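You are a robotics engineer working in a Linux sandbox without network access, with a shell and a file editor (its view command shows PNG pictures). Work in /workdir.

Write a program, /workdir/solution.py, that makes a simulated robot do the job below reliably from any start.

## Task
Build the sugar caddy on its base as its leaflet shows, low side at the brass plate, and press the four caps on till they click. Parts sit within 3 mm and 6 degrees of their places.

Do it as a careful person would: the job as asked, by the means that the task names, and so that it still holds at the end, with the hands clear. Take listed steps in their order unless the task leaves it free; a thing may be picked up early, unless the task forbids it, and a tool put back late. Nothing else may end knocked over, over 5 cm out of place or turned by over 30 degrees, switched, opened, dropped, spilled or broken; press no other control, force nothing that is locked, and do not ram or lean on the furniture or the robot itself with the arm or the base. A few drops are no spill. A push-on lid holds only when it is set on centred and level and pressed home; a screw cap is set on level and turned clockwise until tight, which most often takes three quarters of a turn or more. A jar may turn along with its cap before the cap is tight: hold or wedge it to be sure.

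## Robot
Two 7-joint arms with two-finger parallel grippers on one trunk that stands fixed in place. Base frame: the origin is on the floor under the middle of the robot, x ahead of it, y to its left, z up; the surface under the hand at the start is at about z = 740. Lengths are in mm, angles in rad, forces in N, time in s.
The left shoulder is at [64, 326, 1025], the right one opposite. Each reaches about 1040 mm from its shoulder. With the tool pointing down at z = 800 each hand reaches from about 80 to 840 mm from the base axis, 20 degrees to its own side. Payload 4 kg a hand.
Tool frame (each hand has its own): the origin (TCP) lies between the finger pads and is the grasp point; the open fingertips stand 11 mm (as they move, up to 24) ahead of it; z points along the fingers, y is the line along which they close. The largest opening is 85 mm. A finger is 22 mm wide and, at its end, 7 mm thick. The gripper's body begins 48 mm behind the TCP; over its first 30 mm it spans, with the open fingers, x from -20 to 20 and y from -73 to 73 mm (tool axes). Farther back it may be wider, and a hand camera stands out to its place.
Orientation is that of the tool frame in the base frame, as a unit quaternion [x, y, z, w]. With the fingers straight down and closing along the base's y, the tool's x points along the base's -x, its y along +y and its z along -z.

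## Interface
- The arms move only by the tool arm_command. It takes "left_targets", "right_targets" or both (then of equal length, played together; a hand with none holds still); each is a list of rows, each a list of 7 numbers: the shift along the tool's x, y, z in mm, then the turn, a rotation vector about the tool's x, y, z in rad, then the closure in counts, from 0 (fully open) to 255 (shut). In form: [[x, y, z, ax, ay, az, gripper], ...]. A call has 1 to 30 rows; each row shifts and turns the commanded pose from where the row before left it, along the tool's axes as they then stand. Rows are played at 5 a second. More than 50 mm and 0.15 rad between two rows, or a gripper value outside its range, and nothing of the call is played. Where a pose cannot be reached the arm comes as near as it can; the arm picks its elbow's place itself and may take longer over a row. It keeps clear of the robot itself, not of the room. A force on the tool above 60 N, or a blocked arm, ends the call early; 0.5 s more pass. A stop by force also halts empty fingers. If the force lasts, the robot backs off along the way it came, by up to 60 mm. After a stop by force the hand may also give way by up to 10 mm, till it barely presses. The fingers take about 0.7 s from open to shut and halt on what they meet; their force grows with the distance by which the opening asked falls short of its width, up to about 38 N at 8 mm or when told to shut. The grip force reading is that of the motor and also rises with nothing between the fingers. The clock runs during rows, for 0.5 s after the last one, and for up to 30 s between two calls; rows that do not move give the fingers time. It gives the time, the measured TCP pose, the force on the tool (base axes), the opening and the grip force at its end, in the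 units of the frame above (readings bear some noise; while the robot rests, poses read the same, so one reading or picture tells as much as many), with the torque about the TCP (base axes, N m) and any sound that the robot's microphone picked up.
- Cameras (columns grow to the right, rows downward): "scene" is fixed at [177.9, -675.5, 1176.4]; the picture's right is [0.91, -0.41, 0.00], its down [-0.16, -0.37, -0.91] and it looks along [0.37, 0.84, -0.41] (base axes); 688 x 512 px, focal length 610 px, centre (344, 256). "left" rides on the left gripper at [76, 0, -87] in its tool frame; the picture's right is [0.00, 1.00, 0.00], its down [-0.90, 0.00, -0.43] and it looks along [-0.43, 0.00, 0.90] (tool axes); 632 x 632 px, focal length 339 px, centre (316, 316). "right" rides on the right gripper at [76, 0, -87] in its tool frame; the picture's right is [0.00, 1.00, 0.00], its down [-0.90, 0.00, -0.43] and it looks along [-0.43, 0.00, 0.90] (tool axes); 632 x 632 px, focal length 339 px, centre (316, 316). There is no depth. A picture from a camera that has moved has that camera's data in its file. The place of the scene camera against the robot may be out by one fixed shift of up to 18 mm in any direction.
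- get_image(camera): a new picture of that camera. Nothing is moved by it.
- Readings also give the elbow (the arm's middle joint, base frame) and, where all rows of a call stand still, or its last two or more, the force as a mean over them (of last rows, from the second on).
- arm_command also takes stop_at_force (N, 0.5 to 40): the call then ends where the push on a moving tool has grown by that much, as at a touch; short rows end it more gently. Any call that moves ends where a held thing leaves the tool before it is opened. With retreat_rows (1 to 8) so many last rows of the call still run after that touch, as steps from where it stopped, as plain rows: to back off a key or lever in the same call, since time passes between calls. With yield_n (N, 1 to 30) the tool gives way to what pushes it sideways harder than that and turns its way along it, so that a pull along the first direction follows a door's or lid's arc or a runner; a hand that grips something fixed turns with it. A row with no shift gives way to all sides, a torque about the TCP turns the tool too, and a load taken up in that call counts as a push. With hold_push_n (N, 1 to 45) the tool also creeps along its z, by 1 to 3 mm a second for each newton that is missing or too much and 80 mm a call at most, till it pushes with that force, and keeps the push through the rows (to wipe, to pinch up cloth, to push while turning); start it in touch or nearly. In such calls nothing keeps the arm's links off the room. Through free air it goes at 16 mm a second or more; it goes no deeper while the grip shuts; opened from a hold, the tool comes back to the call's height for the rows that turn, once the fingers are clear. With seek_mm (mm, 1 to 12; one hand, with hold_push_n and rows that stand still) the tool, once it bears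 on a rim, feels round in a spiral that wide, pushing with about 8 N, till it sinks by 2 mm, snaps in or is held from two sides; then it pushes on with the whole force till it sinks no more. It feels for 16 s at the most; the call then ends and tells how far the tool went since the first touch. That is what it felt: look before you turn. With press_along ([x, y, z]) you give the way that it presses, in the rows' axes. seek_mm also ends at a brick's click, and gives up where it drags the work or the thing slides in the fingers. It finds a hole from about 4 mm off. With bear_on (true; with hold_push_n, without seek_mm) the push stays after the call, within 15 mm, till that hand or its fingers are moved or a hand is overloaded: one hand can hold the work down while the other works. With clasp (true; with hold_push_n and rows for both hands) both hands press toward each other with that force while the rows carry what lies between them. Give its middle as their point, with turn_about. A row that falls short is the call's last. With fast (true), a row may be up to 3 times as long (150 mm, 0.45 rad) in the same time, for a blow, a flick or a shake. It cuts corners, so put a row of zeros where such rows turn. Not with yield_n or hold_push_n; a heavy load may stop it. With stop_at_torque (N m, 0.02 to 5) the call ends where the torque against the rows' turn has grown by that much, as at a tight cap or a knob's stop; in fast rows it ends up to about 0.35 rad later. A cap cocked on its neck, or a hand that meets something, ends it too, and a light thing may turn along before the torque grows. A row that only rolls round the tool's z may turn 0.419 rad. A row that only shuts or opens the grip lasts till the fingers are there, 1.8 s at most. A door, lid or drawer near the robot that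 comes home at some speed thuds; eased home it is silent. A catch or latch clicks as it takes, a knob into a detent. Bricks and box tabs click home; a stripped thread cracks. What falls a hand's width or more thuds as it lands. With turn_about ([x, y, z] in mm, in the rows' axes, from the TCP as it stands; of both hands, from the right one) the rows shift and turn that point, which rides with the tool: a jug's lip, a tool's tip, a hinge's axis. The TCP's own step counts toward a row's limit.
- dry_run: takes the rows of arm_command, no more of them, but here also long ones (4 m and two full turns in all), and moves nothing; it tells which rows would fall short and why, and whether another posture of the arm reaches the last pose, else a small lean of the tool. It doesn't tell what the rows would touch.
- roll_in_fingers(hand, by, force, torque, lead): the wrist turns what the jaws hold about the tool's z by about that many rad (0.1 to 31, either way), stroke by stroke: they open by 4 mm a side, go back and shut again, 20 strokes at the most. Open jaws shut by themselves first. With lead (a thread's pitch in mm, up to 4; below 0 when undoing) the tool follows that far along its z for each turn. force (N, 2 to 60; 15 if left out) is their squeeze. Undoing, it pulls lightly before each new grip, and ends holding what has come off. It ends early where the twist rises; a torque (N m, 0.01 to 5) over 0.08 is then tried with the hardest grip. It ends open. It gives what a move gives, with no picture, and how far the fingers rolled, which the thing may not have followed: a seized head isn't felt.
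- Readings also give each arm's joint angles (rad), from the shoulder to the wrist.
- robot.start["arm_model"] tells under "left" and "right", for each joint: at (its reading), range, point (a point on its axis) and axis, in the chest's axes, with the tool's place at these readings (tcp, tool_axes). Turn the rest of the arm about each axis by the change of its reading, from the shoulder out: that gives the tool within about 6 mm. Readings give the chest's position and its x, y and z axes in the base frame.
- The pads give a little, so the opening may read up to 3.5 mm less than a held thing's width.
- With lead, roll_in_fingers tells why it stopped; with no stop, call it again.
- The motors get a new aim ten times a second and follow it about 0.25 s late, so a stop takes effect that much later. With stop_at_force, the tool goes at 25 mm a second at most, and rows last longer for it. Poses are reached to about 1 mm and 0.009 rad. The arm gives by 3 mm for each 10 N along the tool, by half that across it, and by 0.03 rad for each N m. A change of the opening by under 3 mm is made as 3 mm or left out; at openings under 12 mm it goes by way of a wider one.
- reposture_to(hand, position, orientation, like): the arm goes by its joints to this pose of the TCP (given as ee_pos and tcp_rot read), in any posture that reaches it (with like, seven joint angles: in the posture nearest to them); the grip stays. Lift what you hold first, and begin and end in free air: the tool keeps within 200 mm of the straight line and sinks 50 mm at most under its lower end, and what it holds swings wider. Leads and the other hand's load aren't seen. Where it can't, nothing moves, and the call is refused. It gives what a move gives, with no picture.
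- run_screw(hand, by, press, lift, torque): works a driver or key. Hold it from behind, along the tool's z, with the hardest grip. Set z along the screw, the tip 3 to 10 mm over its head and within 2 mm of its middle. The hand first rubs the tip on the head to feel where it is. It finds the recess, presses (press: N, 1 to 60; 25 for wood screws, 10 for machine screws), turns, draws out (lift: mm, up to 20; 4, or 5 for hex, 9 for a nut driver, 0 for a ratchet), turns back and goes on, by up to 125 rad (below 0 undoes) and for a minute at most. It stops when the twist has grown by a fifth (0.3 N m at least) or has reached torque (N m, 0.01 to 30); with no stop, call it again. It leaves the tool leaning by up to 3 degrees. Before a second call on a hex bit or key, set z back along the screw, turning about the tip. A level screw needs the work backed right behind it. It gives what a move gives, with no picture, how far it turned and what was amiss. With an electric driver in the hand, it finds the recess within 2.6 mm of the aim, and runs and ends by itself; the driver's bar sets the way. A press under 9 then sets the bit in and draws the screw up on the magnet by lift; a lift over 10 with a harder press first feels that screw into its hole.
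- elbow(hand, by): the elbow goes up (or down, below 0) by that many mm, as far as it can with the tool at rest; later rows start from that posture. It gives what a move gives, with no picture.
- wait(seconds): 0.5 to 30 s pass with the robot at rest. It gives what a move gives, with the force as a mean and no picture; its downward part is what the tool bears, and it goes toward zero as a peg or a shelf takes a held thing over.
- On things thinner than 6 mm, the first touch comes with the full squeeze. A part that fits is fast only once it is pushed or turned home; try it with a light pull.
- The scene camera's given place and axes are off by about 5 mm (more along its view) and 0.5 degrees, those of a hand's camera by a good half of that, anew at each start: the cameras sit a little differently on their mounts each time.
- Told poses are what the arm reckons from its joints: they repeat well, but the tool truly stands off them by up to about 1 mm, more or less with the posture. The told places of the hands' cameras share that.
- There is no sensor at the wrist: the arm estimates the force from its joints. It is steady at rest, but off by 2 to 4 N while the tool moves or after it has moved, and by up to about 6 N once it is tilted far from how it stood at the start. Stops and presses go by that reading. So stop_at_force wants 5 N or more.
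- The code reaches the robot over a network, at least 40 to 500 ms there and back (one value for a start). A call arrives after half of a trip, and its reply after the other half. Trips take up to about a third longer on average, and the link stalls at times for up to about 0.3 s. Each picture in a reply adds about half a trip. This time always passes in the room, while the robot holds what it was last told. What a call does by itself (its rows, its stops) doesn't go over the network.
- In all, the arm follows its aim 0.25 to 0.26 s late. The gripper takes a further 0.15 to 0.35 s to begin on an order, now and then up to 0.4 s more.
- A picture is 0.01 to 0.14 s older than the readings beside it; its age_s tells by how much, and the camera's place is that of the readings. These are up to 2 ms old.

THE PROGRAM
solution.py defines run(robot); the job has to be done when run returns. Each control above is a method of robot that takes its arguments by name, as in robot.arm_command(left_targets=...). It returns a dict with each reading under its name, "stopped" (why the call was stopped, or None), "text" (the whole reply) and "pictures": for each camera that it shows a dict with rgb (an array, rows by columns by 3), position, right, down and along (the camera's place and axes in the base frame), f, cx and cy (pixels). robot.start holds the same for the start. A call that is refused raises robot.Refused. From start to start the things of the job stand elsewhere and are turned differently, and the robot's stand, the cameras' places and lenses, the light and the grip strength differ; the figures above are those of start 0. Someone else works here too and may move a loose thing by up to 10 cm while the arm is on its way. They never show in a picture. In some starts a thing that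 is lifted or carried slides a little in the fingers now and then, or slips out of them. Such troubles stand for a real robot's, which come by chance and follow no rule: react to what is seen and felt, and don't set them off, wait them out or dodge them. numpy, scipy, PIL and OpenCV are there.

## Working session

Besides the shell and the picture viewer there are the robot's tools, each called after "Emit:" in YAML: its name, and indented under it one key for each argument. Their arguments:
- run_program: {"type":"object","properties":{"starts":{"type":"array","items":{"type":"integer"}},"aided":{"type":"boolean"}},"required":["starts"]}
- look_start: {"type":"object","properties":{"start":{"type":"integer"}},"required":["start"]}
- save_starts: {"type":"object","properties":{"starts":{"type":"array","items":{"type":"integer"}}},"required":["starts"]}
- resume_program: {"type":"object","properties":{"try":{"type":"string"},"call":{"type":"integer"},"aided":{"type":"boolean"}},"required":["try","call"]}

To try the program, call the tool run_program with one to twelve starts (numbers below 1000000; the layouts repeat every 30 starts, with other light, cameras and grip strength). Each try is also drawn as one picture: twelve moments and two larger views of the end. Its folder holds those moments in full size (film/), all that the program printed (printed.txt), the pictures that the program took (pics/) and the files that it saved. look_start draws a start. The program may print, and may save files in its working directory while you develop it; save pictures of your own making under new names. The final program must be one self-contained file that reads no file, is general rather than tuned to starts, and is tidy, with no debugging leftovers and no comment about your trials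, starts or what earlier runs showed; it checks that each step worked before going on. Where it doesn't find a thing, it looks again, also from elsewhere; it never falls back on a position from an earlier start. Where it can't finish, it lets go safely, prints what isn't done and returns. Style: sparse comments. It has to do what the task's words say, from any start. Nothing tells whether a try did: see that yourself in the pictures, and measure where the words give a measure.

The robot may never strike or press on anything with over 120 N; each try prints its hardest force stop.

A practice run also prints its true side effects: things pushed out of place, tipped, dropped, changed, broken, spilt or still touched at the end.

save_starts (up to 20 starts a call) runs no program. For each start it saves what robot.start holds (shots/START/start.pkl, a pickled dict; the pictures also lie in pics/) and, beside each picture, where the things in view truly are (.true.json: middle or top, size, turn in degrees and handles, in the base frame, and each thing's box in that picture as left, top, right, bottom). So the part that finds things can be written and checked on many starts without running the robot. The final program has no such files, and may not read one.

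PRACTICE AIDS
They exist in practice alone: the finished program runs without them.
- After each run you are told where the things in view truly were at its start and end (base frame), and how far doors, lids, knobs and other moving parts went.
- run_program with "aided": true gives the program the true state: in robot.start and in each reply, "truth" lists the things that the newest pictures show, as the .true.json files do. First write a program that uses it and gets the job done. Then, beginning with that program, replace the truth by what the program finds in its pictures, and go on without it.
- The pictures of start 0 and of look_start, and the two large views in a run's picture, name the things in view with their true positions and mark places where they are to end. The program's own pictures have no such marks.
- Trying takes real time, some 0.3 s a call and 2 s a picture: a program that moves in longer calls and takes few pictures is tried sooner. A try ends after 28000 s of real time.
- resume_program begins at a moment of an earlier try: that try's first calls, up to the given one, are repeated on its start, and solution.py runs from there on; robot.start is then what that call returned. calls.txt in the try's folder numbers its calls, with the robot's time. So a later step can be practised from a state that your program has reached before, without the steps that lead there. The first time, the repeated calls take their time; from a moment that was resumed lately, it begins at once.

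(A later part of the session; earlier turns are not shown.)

```bash
cd /workdir; cat src/20_shapes.py; for s in 13 14; do echo "=========== $s"; cut -c1-170 runs/035_start$s/log.txt | grep -v "sight\|true-believed\|dry\|align\| load\|caddy" | tail -n +5 | head -70; done
```

```text
# ---------------------------------------------------------------- shapes

class Shape:
    """A union of prisms (rings, low, high) along one axis, with sample points on its creases."""

    def __init__(self, prisms, axis=2, step=2.0, plain=()):
        self.order = [0, 1, 2] if axis == 2 else [0, 2, 1] if axis == 1 else [1, 2, 0]
        self.prisms = []
        edges = []
        for k, (rings, lo, hi) in enumerate(list(prisms) + list(plain)):
            a = np.vstack(rings).astype(float)
            b = np.vstack([np.roll(r, -1, axis=0) for r in rings]).astype(float)
            self.prisms.append((a, b, lo, hi))
            if k < len(prisms):
                for p, q in zip(a, b):
                    edges += [((*p, lo), (*q, lo)), ((*p, hi), (*q, hi)), ((*p, lo), (*p, hi))]
        back = np.argsort(self.order)
        self.corners = np.vstack([np.c_[a, np.full(len(a), h)] for a, _, lo, hi in self.prisms
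                                  for h in (lo, hi)])[:, back]
        self.low, self.high = self.corners.min(0), self.corners.max(0)
        self.points = self.dirs = self.out = np.zeros((0, 3))
        self.convex = np.zeros(0, bool)
        if edges:
            self.sample(np.array(edges)[..., back], step)

    def sample(self, edges, step):
        points, dirs = [], []
        for p, q in edges:
            length = norm(q - p)
            if length > 3.5:
                n = max(1, int((length - 2.4) / step + 0.5))
                s = 1.2 + (np.arange(n) + 0.5) * (length - 2.4) / n
                points.append(p + s[:, None] * (q - p) / length)
                dirs.append(np.tile((q - p) / length, (n, 1)))
        points, dirs = np.vstack(points), np.vstack(dirs)
        u = np.cross(dirs, (0.31, 0.53, 0.79))
        u /= norm(u)[:, None]
        a = np.arange(24)[:, None, None] * PI / 12
        around = np.cos(a) * u + np.sin(a) * np.cross(dirs, u)
        solid = self.contains((points + 0.2 * around).reshape(-1, 3)).reshape(24, -1)
        share = solid.mean(0)
        keep = (abs(share - 0.5) > 0.1) & (share < 0.95)
        out = -(around * solid[..., None]).sum(0)[keep]
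        self.points, self.dirs = points[keep], dirs[keep]
        self.out, self.convex = out / norm(out)[:, None], share[keep] < 0.5

    @staticmethod
    def in_rings(a, b, p):
        x, y = p[:, :1], p[:, 1:2]
        spans = (a[:, 1] > y) != (b[:, 1] > y)
        at = a[:, 0] + (y - a[:, 1]) * (b[:, 0] - a[:, 0]) / (b[:, 1] - a[:, 1] + 1e-12)
        return (spans & (x < at)).sum(1) % 2 == 1

    def contains(self, X):
        X = X[:, self.order]
        inside = np.zeros(len(X), bool)
        for a, b, lo, hi in self.prisms:
            inside |= (X[:, 2] > lo) & (X[:, 2] < hi) & self.in_rings(a, b, X)
        return inside

    def distance(self, X):
        """How far each point lies outside the shape."""
        X, least = X[:, self.order], np.inf
        for a, b, lo, hi in self.prisms:
            w, e = X[:, None, :2] - a, b - a
            flat = norm(w - ((w * e).sum(-1) / (e * e).sum(-1)).clip(0, 1)[..., None] * e).min(1)
            along = np.maximum(np.maximum(lo - X[:, 2], X[:, 2] - hi), 0)
            least = np.minimum(least, np.hypot(flat * ~self.in_rings(a, b, X), along))
        return least

    def hides(self, eye, X):
        """Which lines of sight from eye to X pass through the shape."""
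        d = X - eye + 1e-9
        t = (np.array([self.low, self.high])[:, None] - eye) / d
        near = np.flatnonzero(np.maximum(t.min(0).max(1), 0) < np.minimum(t.max(0).min(1), 1))
        eye, d = eye[self.order], d[near][:, self.order]
        hit = np.zeros(len(X), bool)
        for a, b, lo, hi in self.prisms if len(near) else ():
            t = np.sort((np.array([lo, hi]) - eye[2]) / d[:, 2:], axis=1).clip(0, 1)
            p, r = eye[:2] + t[:, :1] * d[:, :2], (t[:, 1:] - t[:, :1]) * d[:, :2]
            w, e = a - p[:, None], b - a
            den = cross2(r[:, None], e) + 1e-12
            s, u = cross2(w, e) / den, cross2(w, r[:, None]) / den
            cuts = ((s >= 0) & (s <= 1) & (u >= 0) & (u <= 1)).any(1)
            hit[near] |= (t[:, 1] > t[:, 0]) & (cuts | self.in_rings(a, b, p))
        return hit

    def outline(self, eye):
        """Sample points, their directions and their outward directions."""
        return self.points - self.out * self.convex[:, None] * ROUNDING, self.dirs, self.out


class Turned(Shape):
    """A convex solid of revolution, given as (radius, height) pairs; its only edge is its silhouette."""

    def __init__(self, profile):
        radius, height = np.max(profile, axis=0)
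        super().__init__([], plain=[([circle(radius - 1.5, 16)], 1, height - 2)])
        self.corners = np.vstack([np.c_[circle(r, 120), np.full(120, z)] for r, z in profile])
        self.low, self.high = self.corners.min(0), self.corners.max(0)

    def distance(self, X):
        return np.hypot(np.maximum(norm(X[:, :2]) - self.high[0], 0),
                        np.maximum(abs(X[:, 2] - self.high[2] / 2) - self.high[2] / 2, 0))

    def outline(self, eye):
        ahead = (self.low + self.high) / 2 - eye
        ahead /= norm(ahead)
        u = np.cross(ahead, (0.79, 0.53, 0.31))
        across = np.array([u, np.cross(ahead, u)]) / norm(u)
        rays, out = self.corners - eye, circle(1, 60) @ across
        outermost = (rays @ out.T / (rays @ ahead)[:, None]).argmax(0)
        return self.corners[outermost], np.cross(ahead, out), out


def box(x0, x1, y0, y1):
    return np.array([(x0, y0), (x1, y0), (x1, y1), (x0, y1)], float)


def circle(r, n=12):
    a = np.arange(n) * 2 * PI / n
    return r * np.c_[np.cos(a), np.sin(a)]

=========== 13
p11 c45 found tall post 0.91 [251.38 -321.39 739.71] -1.00
p11 c45 found short post 0.89 [235.61 222.84 741.10] -132.65
p11 c45 found tall post 0.87 [233.52 94.65 739.96] -64.71
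p11 c45 found short post 0.60 [469.12 -172.57 740.16] -132.48
p11 c45 found short post 0.53 [654.48 345.65 740.18] -112.21
p11 c45 found short post 0.37 [203.08 94.11 739.88] 96.40
p11 c45 found cap 0.97 [336.35 -248.13 739.88] -0.00
p11 c45 found cap 0.92 [331.73 -385.47 740.04] -0.00
p11 c45 found cap 0.89 [264.88 -76.88 739.84] -0.00
p11 c45 found cap 0.85 [268.12 -206.83 739.88] -0.00
p11 c45 SETBACK not found: short post
p20 c78 lens right 6 [-0.67 1.16 1.58 | 3.2 -2.8 1.1 -0.23 1.26 -0.03 0.00] 3.29
p23 c89 lens left 6 [0.11 1.45 -4.81 | 2.5 -4.8 -2.5 0.22 -1.63 -0.16 -0.00] 6.91
p23 c89 rack 0.94 [404.97 216.69 751.48]
p23 c89 rack 0.84 [458.66 -363.62 752.32]
p23 c89 found short post 0.94 [235.11 222.95 739.77] -132.20
p23 c89 found tall post 0.94 [251.33 -321.23 738.63] -2.63
p23 c89 found tall post 0.93 [234.25 94.35 740.10] -64.96
p23 c89 found short post 0.85 [466.79 -179.54 739.38] -69.67
p23 c89 found short post 0.55 [206.96 93.73 740.22] 95.55
p23 c89 found short post 0.42 [219.35 -309.89 740.17] -123.41
p23 c89 found cap 0.95 [263.71 -77.83 739.78] 0.00
p23 c89 found cap 0.92 [332.20 -385.36 740.01] 0.00
p23 c89 found cap 0.87 [336.68 -247.94 739.80] -0.00
p23 c89 found cap 0.86 [268.47 -206.69 739.89] 0.00
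p24 c92 plate 0.16
p24 c92 ===== short post right 0 [235.11 222.95 740.00] [-118.00 -78.00 -12.00] -0.00
p25 c98 see 0.97 194 [0.21 0.21 -0.17 | 0.4 0.8 -4.0]
p26 c100 see 0.95 186 [-0.05 -0.09 -0.18 | 0.6 1.0 0.9]
p26 c103 gripped short post 28.00 [-0.20 -0.90 0.40] [0.09 0.41 -0.66 | -1.4 8.1 0.1]
p27 c107 EVENT 177.40 thud None 85.20 42.00 [331.30 539.20 1060.50] [282.60 183.80 951.40]
p27 c107 FORCED DROP short post [282.91 182.99 951.61]
p27 c108 SETBACK the short post slipped out of the fingers
p32 c143 base again 0.92
p32 c143 found short post 0.50 [660.06 360.17 739.11] -83.56
p36 c155 tile 4 194
p40 c165 ends 0.55/0.46 0.49/0.40 0.55/0.43 0.54/0.49 0.59/0.49 0.54/0.44 0.47/0.45 0.58/0.48
p40 c165 fallen short post 0.49 [383.64 238.12 835.67] 89.48
p44 c175 tile 4 84
p48 c185 tile 4 262
p52 c210 ends 1.05/0.90 1.00/0.85 0.99/0.85 1.04/0.89 0.82/0.87 0.78/0.83 0.70/0.74 0.75/0.79
p52 c210 fallen short post 0.90 [88.67 210.95 752.20] 90.09
p52 c280 SETBACK the fallen short post cannot be gripped
p58 c306 base again 0.94
p58 c306 found short post 0.46 [652.45 347.30 740.27] -19.55
p62 c319 tile 4 170
p66 c345 ends 1.02/0.87 0.96/0.81 0.99/0.84 1.02/0.87 0.79/0.84 0.72/0.78 0.65/0.70 0.72/0.77
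p66 c345 fallen short post 0.87 [88.81 211.00 752.62] 90.11
p66 c415 SETBACK the fallen short post cannot be gripped
p72 c441 base again 0.89
p76 c454 tile 4 158
p80 c480 ends 0.94/0.79 0.94/0.79 1.03/0.88 1.04/0.89 0.74/0.79 0.80/0.86 0.74/0.80 0.65/0.70
p80 c480 fallen short post 0.89 [88.71 210.82 752.46] 89.82
p80 c550 SETBACK the fallen short post cannot be gripped
p86 c576 base again 0.90
p90 c589 tile 4 166
p94 c615 ends 1.00/0.85 0.91/0.76 0.94/0.79 1.01/0.86 0.79/0.85 0.72/0.77 0.62/0.67 0.71/0.77
p94 c615 fallen short post 0.86 [88.58 210.69 752.42] 90.01
p94 c685 SETBACK the fallen short post cannot be gripped
p94 c687 cpu 86.34
=========== 14
p11 c45 found short post 0.94 [268.89 -94.68 741.37] -121.62
p11 c45 found tall post 0.92 [316.11 -174.06 740.45] -3.38
p11 c45 found short post 0.92 [382.88 -362.88 740.58] 102.20
p11 c45 found tall post 0.89 [273.60 -0.89 740.27] 140.20
p11 c45 found short post 0.52 [697.56 340.57 741.06] -25.70
p11 c45 found cap 0.91 [300.91 -225.65 739.99] 0.00
p11 c45 found cap 0.83 [266.24 -468.81 740.16] -0.00
p11 c45 found cap 0.77 [421.69 -468.30 739.97] -0.00
p11 c45 found cap 0.70 [463.83 -215.37 739.85] -0.00
p12 c48 plate 0.17
p12 c48 ===== short post left 0 [268.89 -94.68 740.00] [-118.00 -78.00 -12.00] -0.00
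p13 c52 see 0.98 195 [0.91 -0.67 -0.69 | -0.1 0.5 -17.4]
p14 c54 see 0.92 185 [-0.01 -0.11 -0.57 | -0.3 0.9 2.2]
p14 c57 gripped short post 28.10 [0.60 0.50 -1.10] [-0.69 0.99 -0.07 | 1.0 -1.8 4.7]
p15 c61 EVENT 94.60 thud None 42.00 85.20 [386.90 111.30 957.80] [329.20 -540.10 1059.80]
p15 c61 FORCED DROP short post [386.39 110.79 957.93]
p15 c62 SETBACK the short post slipped out of the fingers
p21 c86 base again 0.92
p21 c86 gone tall post [273.60 -0.89 740.00]
p21 c86 found tall post 0.90 [267.04 -11.01 739.03] 98.57
p21 c86 found tall post 0.55 [237.21 -10.17 739.48] 171.38
p21 c86 found short post 0.48 [300.31 -10.15 739.79] -169.24
p21 c86 found short post 0.44 [322.05 11.62 740.42] -110.94
p25 c98 tile 4 135
p29 c108 ends 0.98/0.85 0.92/0.80 0.91/0.78 0.96/0.84 0.73/0.82 0.67/0.76 0.65/0.73 0.69/0.77
p29 c108 fallen short post 0.85 [309.97 4.80 754.13] 90.10
p29 c113 ===== catch short post right 4.10 28.00 [0.00 15.58 28.82] 14.93
p30 c114 see 0.94 298 [1.47 -0.44 -0.19 | -0.1 0.4 4.9]
p30 c117 gripped short post 28.10 [0.40 1.40 1.10] [0.37 -0.48 -0.02 | 1.1 0.3 -2.3]
p30 c118 aside 3.06 [439.75 -31.16 986.31] True
p31 c125 offered 0.83 190 [3.20 2.48 -1.05 | 5.1 1.3 -11.7]
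p32 c127 offered 0.83 375 [1.92 0.57 -0.42 | 5.7 -1.7 -2.3]
p32 c130 taken 28.40 [-0.10 2.10 -0.60] [-0.03 -0.23 0.13 | 1.4 -0.1 4.1]
p33 c134 aside 0.00 [302.00 66.00 740.00] False
p33 c140 set down [0.80 -0.54 -1.64] [-1.50 0.20 5.70]
p33 c142 ===== short post right 0 [382.88 -362.88 740.00] [-118.00 -78.00 -12.00] -0.00
p34 c148 see 0.95 195 [0.31 0.33 -0.64 | -0.0 -0.8 -1.5]
p35 c150 see 0.96 185 [-0.04 -0.28 -1.04 | 0.0 -1.4 1.0]
p35 c153 gripped short post 28.10 [0.40 -0.10 -0.70] [0.37 0.12 -0.80 | -1.6 1.3 1.3]
p40 c168 down -1.09 [1.60 -0.70 2.60] None
p41 c173 placed short post 0.00 0.80 81 [-0.21 -0.14 -0.20 | -0.1 -1.7 -5.9]
p41 c173 ===== short post left 0 [302.00 66.00 740.00] [118.00 -78.00 -12.00] -0.00
p42 c179 see 0.96 196 [-0.51 -0.14 -0.73 | 0.5 -0.9 -2.3]
p43 c181 see 0.95 186 [-0.09 0.04 -1.08 | 0.8 -0.8 -1.3]
p43 c184 gripped short post 28.10 [-0.80 -0.50 -1.20] [0.61 0.40 0.16 | 2.0 4.0 1.1]
p44 c188 EVENT 296.70 thud None 42.00 40.00 [394.30 -123.50 957.30] [328.80 -540.00 1060.10]
p44 c188 FORCED DROP short post [393.85 -124.21 957.30]
p44 c189 SETBACK the short post slipped out of the fingers
p50 c214 base again 0.86
p50 c214 gone tall post [267.04 -11.01 740.00]
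p50 c214 found short post 0.55 [219.82 -6.33 739.46] 73.49
p50 c214 found short post 0.44 [277.30 11.94 739.17] 4.96
p50 c214 found short post 0.43 [249.59 -4.42 741.10] -41.57
p50 c214 found tall post 0.41 [181.46 7.06 740.57] -142.42
p54 c224 tile 4 125
p58 c236 ends 1.06/0.92 0.77/0.66 0.81/0.68 1.05/0.92 0.81/0.89 0.61/0.66 0.59/0.67 0.84/0.92
p58 c236 fallen tall post 0.92 [193.13 2.56 753.10] 88.86
p62 c248 tile 4 158
p66 c260 ends 1.04/0.89 1.02/0.87 1.00/0.84 1.05/0.89 0.79/0.82 0.82/0.85 0.83/0.86 0.78/0.81
p66 c260 fallen short post 0.89 [268.75 28.77 753.46] 89.80
p66 c265 ===== catch short post right 1.28 28.00 [0.00 13.97 41.07] 29.80
p67 c266 see 0.87 324 [1.44 -0.86 -0.05 | 0.2 0.1 -2.4]
p67 c269 gripped short post 28.10 [0.60 1.40 1.40] [-0.21 0.21 -0.65 | 1.4 1.4 -1.2]
p67 c270 aside 0.07 [284.00 120.00 740.00] False
p67 c276 SETBACK the short post cannot be put down
p72 c309 base again 0.94
p72 c309 aside 0.17 [302.00 48.00 740.00] False
p72 c315 SETBACK the short post cannot be put down
p72 c317 SETBACK it found no way there; nothing moved
p72 c319 SETBACK it found no way there; nothing moved
```

```bash
cd /workdir; sed -n 286,297p src/80_job.py; cat src/60_find.py; cat tools/ed.py; grep -n "def gaps" -A14 src/40_view.py
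```

```text
        T = camera_over((x + lead * np.cos(heading), y + lead * np.sin(heading), TABLE + 325), heading, tilt)
        view = self.look_from(hand, [shift(*(share * (hand.T - T)[:2, 3])) @ T for share in (0, 0.3, 0.6, 1)])
        if view is None:
            raise Setback("the caddy cannot be looked at")
        self.see_caddy(view, ROUGH)
        for post in self.posts:
            before = post.T
            fit = fit_edges([view], [post], self.scene, before, (0.4, 0.4, 0.01, 1e-4, 1e-4, 0.01), search=False)
            if fit.count < 60 or fit.support < 0.55:
                post.T = before
        return view


# ---------------------------------------------------------------- finding things

CELL = 3.0
GRID = np.stack(np.meshgrid(np.arange(140, 820, CELL), np.arange(-780, 720, CELL), indexing="ij"), -1)


def hues(rgb):
    """Yellowness and redness."""
    r, g, b = np.moveaxis(np.log(rgb + 8), -1, 0)
    return g - b, r - g


def colours(view):
    """Masks of the kit's materials, told apart by their hue against the table's grey."""
    if view.masks is None:
        yellow, red = hues(cv2.GaussianBlur(view.smooth, (0, 0), 0.7))
        uv = view.project(np.c_[GRID[45:165:3, ::3].reshape(-1, 2), np.full(40 * 167, TABLE)])
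        y, r = (view.read(uv[view.shows(uv)], image) for image in (yellow, red))
        if len(y) > 50:
            grey = y + r < np.percentile(y + r, 20) + 0.06
            yellow, red = yellow - np.median(y[grey]), red - np.median(r[grey])
        brass = (yellow > 0.22) & (red < 0.37 * yellow)
        reddish = (red > 0.07) & (red > 0.8 * yellow)
        pale = (yellow > 0.14) & ~brass & ~reddish
        masks = {"brass": brass, "pale": pale, "red": reddish, "wood": pale | reddish,
                 "dark": reddish & (red > 0.95 * yellow)}
        view.masks = {name: mask.astype(np.float32) for name, mask in masks.items()}
    return view.masks


def uncovered(view, bodies):
    """The pixels that neither the gripper nor one of the bodies covers."""
    mask = view.blocked.astype(np.uint8)
    for body in bodies:
        X = apply(body.T, body.shape.corners)
        if apply(inv(view.T), X)[:, 2].min() > 10:
            cv2.fillConvexPoly(mask, cv2.convexHull(view.project(X).round().astype(np.int32)), 1)
    mask[[0, -1]] = mask[:, [0, -1]] = 1
    return 1 - cv2.dilate(mask, np.ones((3, 3), np.uint8)).astype(np.float32)


def evidence(views, colour, heights, known=()):
    """For each cell of the table, from -1 to 1: do the views show this colour at these heights over it?"""
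    votes, count = np.zeros(GRID.shape[:2], np.float32), 0.3 * len(heights)
    for view in views:
        free = uncovered(view, known)
        both = np.dstack([(2 * colours(view)[colour] - 1) * free, free])
        for z in heights:
            seen = view.read(view.project(np.dstack([GRID, np.full(GRID.shape[:2], z)])), both)
            votes, count = votes + seen[..., 0], count + seen[..., 1]
    return (votes / count).astype(np.float32)


def peaks(score, number, apart):
    """The best cells that lie some way apart."""
    score, found = score.copy(), []
    for _ in range(number):
        i = np.unravel_index(score.argmax(), score.shape)
        found.append((i, float(score[i])))
        score[norm(GRID - GRID[i]) < apart] = -9
    return found


def match(layers, yaws, z, number=3):
    """The best poses of a pattern; each layer is a map with the probe points and their weights."""
    best, best_yaw = np.full(GRID.shape[:2], -9.0), np.zeros(GRID.shape[:2])
    n, m = best.shape
    layers = [(np.pad(image, 80), points, weights) for image, points, weights in layers]
    for yaw in yaws:
        score = np.zeros((n, m), np.float32)
        for image, points, weights in layers:
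            cells = (points @ shift(yaw=yaw)[:2, :2].T / CELL).round().astype(int) + 80
            for (i, j), weight in zip(cells, weights):
                score += float(weight) * image[i:i + n, j:j + m]
        best_yaw[score > best] = yaw
        best = np.maximum(best, score)
    return [shift(*GRID[i], z, best_yaw[i]) for i, _ in peaks(best, number, 10)]


def rim_points(x, y):
    corners = box(-x, x, -y, y)
    return np.vstack([np.linspace(p, q, 15) for p, q in zip(corners, np.roll(corners, -1, axis=0))])


def best_fit(views, bodies, scene, poses, sigma):
    """Tries the bodies, led by the first, at each pose and leaves them where the edges fit best."""
    tried = []
    for T in poses:
        move_bodies(bodies, T @ inv(bodies[0].T))
        fit = fit_edges(views, bodies, scene, T, sigma)
        tried.append((fit.support * (fit.count > 30), bodies[0].T))
    support, T = max(tried, key=lambda t: t[0])
    move_bodies(bodies, T @ inv(bodies[0].T))
    return support


def nearest(views, p, number=3):
    """The views that show a point from closest by."""
    views = [view for view in views if view.shows(view.project(p), 15)]
    return sorted(views, key=lambda view: norm(view.T[:3, 3] - p))[:number]


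def find_base(views, bodies, scene, yaws):
    """Locates the base, which leads the bodies, with all that stands on it."""
    image = evidence(views, "wood", [TABLE + BASE_THICK], scene)
    points = np.vstack([rim_points(135, 95), rim_points(100, 60), rim_points(147, 107)])
    poses = match([(image, points, np.repeat((1, 0.3, -1), 60))], yaws, TABLE + BASE_THICK)
    return best_fit(nearest(views, poses[0][:3, 3]), bodies, scene, poses, (4, 4, 1.5, 0.002, 0.002, 0.025))


def find_rack(views, names, scene):
    """A rack, followed by its boards, and how well they fit."""
    boards = [Body(name, SHAPES[name], shift(y=RACK_PITCH * k)) for k, name in enumerate(names)]
    layers = []
    for body in boards:
        half, y = body.shape.high[0], body.T[1, 3]
        for share in (-0.8, 0, 0.8):
            x = share * half + np.linspace(-12, 12, 7)
            x = np.r_[x, np.sign(share) * (half + np.array([7, 12]))] if share else x
            image = evidence(views, "red" if "divider" in body.name else "pale",
                             [RACK_FLOOR + top_of(body.name, share * half) - 2], scene)
            layers.append((image, np.c_[x, np.full(len(x), y)], np.where(abs(x) < half, 1, -1)))
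    poses = match(layers, np.radians(np.arange(-180, 180, 3)), RACK_FLOOR)
    views = nearest(views, apply(poses[0], (0, 1.5 * RACK_PITCH, 40)))
    bodies = [Body("rack", SHAPES["rack"], np.eye(4))] + boards
    return bodies, best_fit(views, bodies, scene, poses, (4, 4, 1.5, 0.002, 0.002, 0.025))


def fit_grooves(views, post, scene):
    turned = [post.T @ shift(yaw=k * PI / 2) for k in range(4)]
    return best_fit(views, [post], scene, turned, (0.8, 0.8, 0.8, 0.002, 0.002, 0.03))


def fit_post(views, p, scene, names=("short post", "tall post")):
    """The post that stands near p: its kind, and which way its grooves face."""
    tried = []
    for name in names:
        post = Body(name, SHAPES[name], np.eye(4))
        best_fit(views, [post], scene, [shift(*p, TABLE, yaw) for yaw in np.arange(4) * 5 * PI / 8],
                 (2.5, 2.5, 0.8, 0.002, 0.002, 0.12))
        tried.append((fit_grooves(views, post, scene), post))
    return max(tried, key=lambda t: t[0])


def find_posts(views, scene, wanted):
    """Standing posts that are not in the scene yet, the surest first."""
    image = cv2.blur(evidence(views, "dark", TABLE + np.array([12, 30, 48]), scene), (9, 9))
    spots = [GRID[i] for i, score in peaks(image, wanted + 2, 32) if score > 0.1]
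    stand_ins = [Body("short post", SHAPES["short post"], shift(*p, TABLE)) for p in spots[:wanted]]
    found = []
    for k, p in enumerate(spots):
        near = nearest(views, np.r_[p, TABLE + 64])
        if near:
            found.append(fit_post(near, p, scene + stand_ins[:k] + stand_ins[k + 1:]))
    return sorted(found, key=lambda t: -t[0])


def find_caps(views, scene, wanted):
    image = cv2.blur(evidence(views, "brass", [TABLE + 8], scene), (9, 9))
    found = []
    for i, score in peaks(image, wanted + 2, 28):
        cap, near = Body("cap", SHAPES["cap"], np.eye(4)), nearest(views, np.r_[GRID[i], TABLE + 8])
        if score > 0.2 and near:
            found.append((best_fit(near, [cap], scene, [shift(*GRID[i], TABLE)], (2.5, 2.5, 0.8) + (1e-3,) * 3), cap))
    return sorted(found, key=lambda t: -t[0])


def plate_contrast(view, T, scene):
    """How much yellower the middle of the base's face at -y is than its flanks; None if it is hidden."""
    X = np.array([(x, -101, z) for x in np.arange(-110, 111, 2.0) for z in (-6, -9, -12)])
    x = abs(X[:, 0])
    X = apply(T, X)
    yellow, red = hues(view.read(view.project(X)))
    ok = view.clear(X, scene)
    middle, flanks = ((yellow - 1.5 * red)[ok & where] for where in (x < 42, x > 52))
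    return np.median(middle) - np.median(flanks) if min(len(middle), len(flanks)) > 40 else None
def sub(p, pairs):
    p='/workdir/src/'+p; s=open(p).read()
    for a,b in pairs:
        assert s.count(a)==1,(p,a,s.count(a)); s=s.replace(a,b)
    open(p,'w').write(s)
def cut(p,a,b,new):
    p='/workdir/src/'+p; s=open(p).read(); i=s.index(a); j=s.index(b,i) if b else len(s); open(p,'w').write(s[:i]+new+s[j:])
11:def gaps(X, bodies, limit):
12-    """Each point's distance from the nearest of the bodies, up to the limit."""
13-    least = np.full(len(X), float(limit))
14-    for body in bodies:
15-        q = apply(inv(body.T), X)
16-        near = np.flatnonzero(((q > body.shape.low - limit) & (q < body.shape.high + limit)).all(1))
17-        if len(near):
18-            least[near] = np.minimum(least[near], body.shape.distance(q[near]))
19-    return least
20-
21-
22-class View:
23-    """One picture with its camera pose; `blocked` marks the pixels that the gripper covers."""
24-
25-    def __init__(self, picture, T, blocked=None):
```

```bash
cd /workdir; sed -n 278,288p src/80_job.py; cat src/65_fallen.py
```

```text
        if fit.support < 0.6:
            move_bodies(self.caddy, before @ inv(self.base.T))
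            raise Setback("the base is not where it was")

    def overview(self, hand):
        """Locates the caddy, and each post in its socket, from above."""
        heading, tilt, (x, y) = heading_of(hand.T), tilt_of(hand.T), self.base.T[:2, 3]
        lead = 40 - 230 * np.tan(0.44 - tilt) if tilt > 0.1 else -20
        T = camera_over((x + lead * np.cos(heading), y + lead * np.sin(heading), TABLE + 325), heading, tilt)
        view = self.look_from(hand, [shift(*(share * (hand.T - T)[:2, 3])) @ T for share in (0, 0.3, 0.6, 1)])
        if view is None:


# ---------------------------------------------------------------- finding a part that has fallen

def gradients(view):
    """The slopes of the three colours' logarithms, along the picture's right and down."""
    image = np.log(view.smooth + 25)
    return [cv2.Sobel(image, cv2.CV_32F, *order, scale=1 / 8) for order in ((1, 0), (0, 1))]


def edge_cloud(views, scene, rack_x):
    """Points in space on the edges that the views agree on and that belong to nothing known."""
    slopes, heights, found = [gradients(view) for view in views], TABLE + np.arange(-3, 130, 1.5), []
    for view, (gx, gy) in zip(views, slopes):
        grain = max(np.median(np.hypot(gx, gy).max(-1)), 0.003)
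        ridges = cv2.Canny(*((20 * g / grain).astype(np.int16) for g in (gx, gy)), 45, 80, L2gradient=True)
        by_kit = cv2.dilate(colours(view)["wood"] + colours(view)["brass"], np.ones((7, 7), np.uint8))
        uv = np.argwhere((ridges * by_kit > 0) & ~view.blocked)[:, ::-1].astype(float)
        if len(uv) < 50:
            continue
        uv = uv[::len(uv) // 6000 + 1]
        here = np.stack([view.read(uv, gx), view.read(uv, gy)], -1)
        normal = np.linalg.svd(here)[2][:, 0]
        a, b, c = (norm(view.read(uv + k * normal, gx) * normal[:, :1] + view.read(uv + k * normal, gy) * normal[:, 1:])
                   for k in (-1, 0, 1))
        uv += normal * (0.5 * (c - a) / np.maximum(2 * b - a - c, 1e-6)).clip(-1, 1)[:, None]
        X = view.on_plane(uv[:, None], heights[:, None])
        here = np.concatenate([view.read(uv, gx), view.read(uv, gy), 0.05 * np.log(view.read(uv) + 25)], -1)[:, None]
        cost = 0
        for other, (ox, oy) in zip(views, slopes):
            if other is not view:
                at = other.project(X)
                there = np.concatenate([other.read(at, ox), other.read(at, oy), 0.05 * np.log(other.read(at) + 25)], -1)
                miss = norm(there - here) / (norm(there[..., :6]) + norm(here[..., :6]) + 0.005)
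                cost = cost + np.where(other.shows(at), np.minimum(miss, 0.7), 0.5) / (len(views) - 1)
        k, i = cost[:, 1:-1].argmin(1) + 1, np.arange(len(uv))
        rival = np.where(abs(np.arange(len(heights)) - k[:, None]) > 5, cost, 1).min(1)
        found.append(X[i, k][(cost[i, k] < 0.35) & (rival > cost[i, k] + 0.08)])
    trees, X = [cKDTree(X) for X in found], np.vstack(found + [np.zeros((0, 3))])
    X = X[sum((tree.query(X)[0] < 1.8 for tree in trees), np.zeros(len(X))) > 2]
    X = X[(X[:, 2] > TABLE + 4) & (X[:, 0] > 60) & (depth_behind(X, rack_x) > -18)]
    X = X[gaps(X, scene, 4) > 3]
    _, cell, count = np.unique((X / 2.5).round(), axis=0, return_inverse=True, return_counts=True)
    return np.stack([np.bincount(cell.ravel(), v, len(count)) for v in X.T], -1) / count[:, None]


def tangents(X):
    """The points that lie on lines, and the lines' directions."""
    near = cKDTree(X).query_ball_point(X, 8)
    rows = []
    for p, group in zip(X, near):
        if len(group) > 4:
            middle = X[group].mean(0)
            _, spread, axes = np.linalg.svd(X[group] - middle, full_matrices=False)
            if spread[1] < 0.35 * spread[0]:
                rows.append(np.r_[middle + axes[0] * ((p - middle) @ axes[0]), axes[0]])
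    return np.reshape(rows, (-1, 6))


def pair_frames(A, B):
    """For pairs of points with directions: a frame at the first, and what the second looks like in it."""
    d = B[:, :3] - A[:, :3]
    x = A[:, 3:] * np.where((d * A[:, 3:]).sum(1, keepdims=True) < 0, -1, 1)
    z = np.cross(x, d)
    along, off = (d * x).sum(1), norm(z)
    z /= off[:, None] + 1e-9
    F = np.tile(np.eye(4), (len(A), 1, 1))
    F[:, :3] = np.stack([x, np.cross(z, x), z, A[:, :3]], -1)
    looks = np.c_[0.5 * along, off, 10 * abs(np.einsum("ni,nij->nj", B[:, 3:], F[:, :3, :3]))]
    keep = (off > 15) & (along > 4)
    return F[keep], looks[keep]


def register(shape, cloud, number=14):
    """Distinct poses that lay the shape's upper edges on many points of the cloud, the best first."""
    lines = tangents(cloud) if len(cloud) > 20 else cloud[:0]
    if len(lines) < 15:
        return []
    rng = np.random.default_rng(0)
    model = np.c_[shape.points, shape.dirs][shape.convex]
    frames, looks = pair_frames(*model[rng.integers(len(model), size=(2, 120000))])
    A, B = lines[rng.integers(len(lines), size=(2, 20000))]
    close = norm(A[:, :3] - B[:, :3]) < 0.8 * norm(shape.high - shape.low)
    seen, wanted = (v[:500] for v in pair_frames(A[close], B[close]))
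    if not len(seen):
        return []
    miss, k = cKDTree(looks).query(wanted, 30)
    poses = (seen[:, None] @ np.linalg.inv(frames[k]))[miss < 4]
    low = shape.low - 4
    cells = np.stack(np.meshgrid(*map(np.arange, low, shape.high + 5), indexing="ij"), -1)
    gap, index = cKDTree(model[:, :3]).query(cells, distance_upper_bound=5)
    pull = (shape.out[shape.convex][index % len(model)], np.exp(-0.5 * (gap / 1.8) ** 2))
    sample, scores = rng.permutation(cloud)[:400], []
    for T in np.array_split(poses, len(poses) // 500 + 1):
        at = ((sample - T[:, None, :3, 3]) @ T[:, :3, :3] - low).round().astype(int)
        at = tuple(np.moveaxis(at.clip(0, np.array(gap.shape) - 1), -1, 0))
        upward = (pull[0][at] * T[:, None, 2, :3]).sum(-1) > -0.3
        scores.append((pull[1][at] * upward).sum(1))
    found = []
    for T in poses[np.argsort(-np.concatenate(scores))[:600]]:
        corners = apply(T, [shape.low, shape.high, (shape.low[0], *shape.high[1:])])
        if len(found) < number and all(abs(corners - other).max() > 9 for _, other in found):
            found.append((T, corners))
    return [T for T, _ in found]


def middle_of(body):
    return body.T @ shift(*(body.shape.low + body.shape.high) / 2)


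def fit_freely(views, body, scene, slack):
    """Fits a body that may lie any way, within about so many mm."""
    size = np.maximum(body.shape.high - body.shape.low, 150 if body.name == "cap" else 30) / 2
    sigma = slack * np.r_[1, 1, 1, 1 / np.maximum(np.roll(size, 1), np.roll(size, 2))]
    return fit_edges(views, [body], scene, middle_of(body), sigma)


def guess_cap(views, cloud):
    """Poses with every tilt, where the cloud has most points on brass."""
    for view in views:
        cloud = cloud[view.read(view.project(cloud), cv2.dilate(colours(view)["brass"], np.ones((9, 9), np.uint8))) > 0.5]
    near = max(cKDTree(cloud).query_ball_point(cloud, 24), key=len, default=[])
    if len(near) < 12:
        return []
    p = (cloud[near].min(0) + cloud[near].max(0)) / 2
    return [shift(*p, 2 * PI * k / n) @ pose(rot=(tilt, 0, 0)) @ shift(z=-7)
            for tilt, n in ((0, 1), (PI, 1), (PI / 4, 6), (PI / 2, 8)) for k in range(n)]


def guess_fallen(views, cloud, name, scene):
    """Likely poses of a part that lies anyhow, the best first."""
    if name == "cap":
        return guess_cap(views, cloud)
    tried = []
    for T in register(SHAPES[name], cloud):
        body = Body(name, SHAPES[name], T)
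        support = fit_freely(views[::2], body, scene, 1.5).support
        if support > 0.6 and lowest(body) > TABLE - 8:
            tried.append((support, body.T))
    return [T for _, T in sorted(tried, key=lambda t: -t[0])[:3]]


def lowest(body):
    return apply(body.T, body.shape.corners)[:, 2].min()


def dowel_contrast(views, post, scene):
    """How much brighter the place of the post's dowel is than what is beside it."""
    p, found = apply(post.T, (0, 0, top_of(post.name) + 4)), [0.0]
    for view in views:
        ray = (view.T[:3, 3] - p) / norm(view.T[:3, 3] - p)
        side = np.cross(ray, post.T[:3, 2])
        if view.clear(np.array([p + 6 * ray]), scene + [post])[0]:
            a, b, c = np.log(view.read(view.project(p + np.outer((-8, 0, 8), side / norm(side))))[:, 0] + 25)
            found.append(np.tanh((b - max(a, c)) / 0.2))
    return float(np.mean(found))


def right_way_up(views, cap, scene):
    """From -1 to 1: is it the dome that shines and the underside that is evenly lit?"""
    ring, votes, weight = np.vstack([circle(r, 16) for r in (7.5, 9.5, 11.5)]), 0.0, 0.2
    for view in views:
        eye = apply(inv(cap.T), view.T[:3, 3])
        facing, X = eye[2] / norm(eye), apply(cap.T, np.c_[ring, np.full(48, 13.0 * (eye[2] > 0))])
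        seen = view.clear(X, [body for body in scene if body is not cap])
        if abs(facing) > 0.3 and seen.sum() > 24:
            low, high = np.percentile(np.log(view.read(view.project(X[seen]))[:, 0] + 10), (15, 85))
            note("face", facing, high - low)  # DEV
            votes, weight = votes + facing * np.tanh((high - low - 0.25) / 0.08), weight + abs(facing)
    return votes / weight


def turned_over(name):
    return pose((0, 0, top_of(name)), (PI, 0, 0))


def settle_fallen(views, name, poses, scene):
    """The best of the poses by views from all round; posts and caps are also tried the other way up."""
    tried = []
    for T in poses:
        body = Body(name, SHAPES[name], T)
        support = fit_freely(views, body, scene, 2.5).support
        tried.append((support + 0.15 * (name == "cap" and abs(T[2, 2]) > 0.9), support, body))
    _, support, body = max(tried, key=lambda t: t[0])
    if width_of(name) > THICK:
        tried, T, clue = [], body.T, right_way_up if name == "cap" else dowel_contrast
        for end, k in itertools.product((np.eye(4), turned_over(name)), range(1 if name == "cap" else 4)):
            body = Body(name, SHAPES[name], T @ end @ shift(yaw=k * PI / 2))
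            support = fit_freely(views, body, scene, 1).support
            tried.append((support + 0.2 * clue(views, body, scene), support, body))
        note("ends", " ".join("%.2f/%.2f" % t[:2] for t in tried))  # DEV
        _, support, body = max(tried, key=lambda t: t[0])
    return support, body
```

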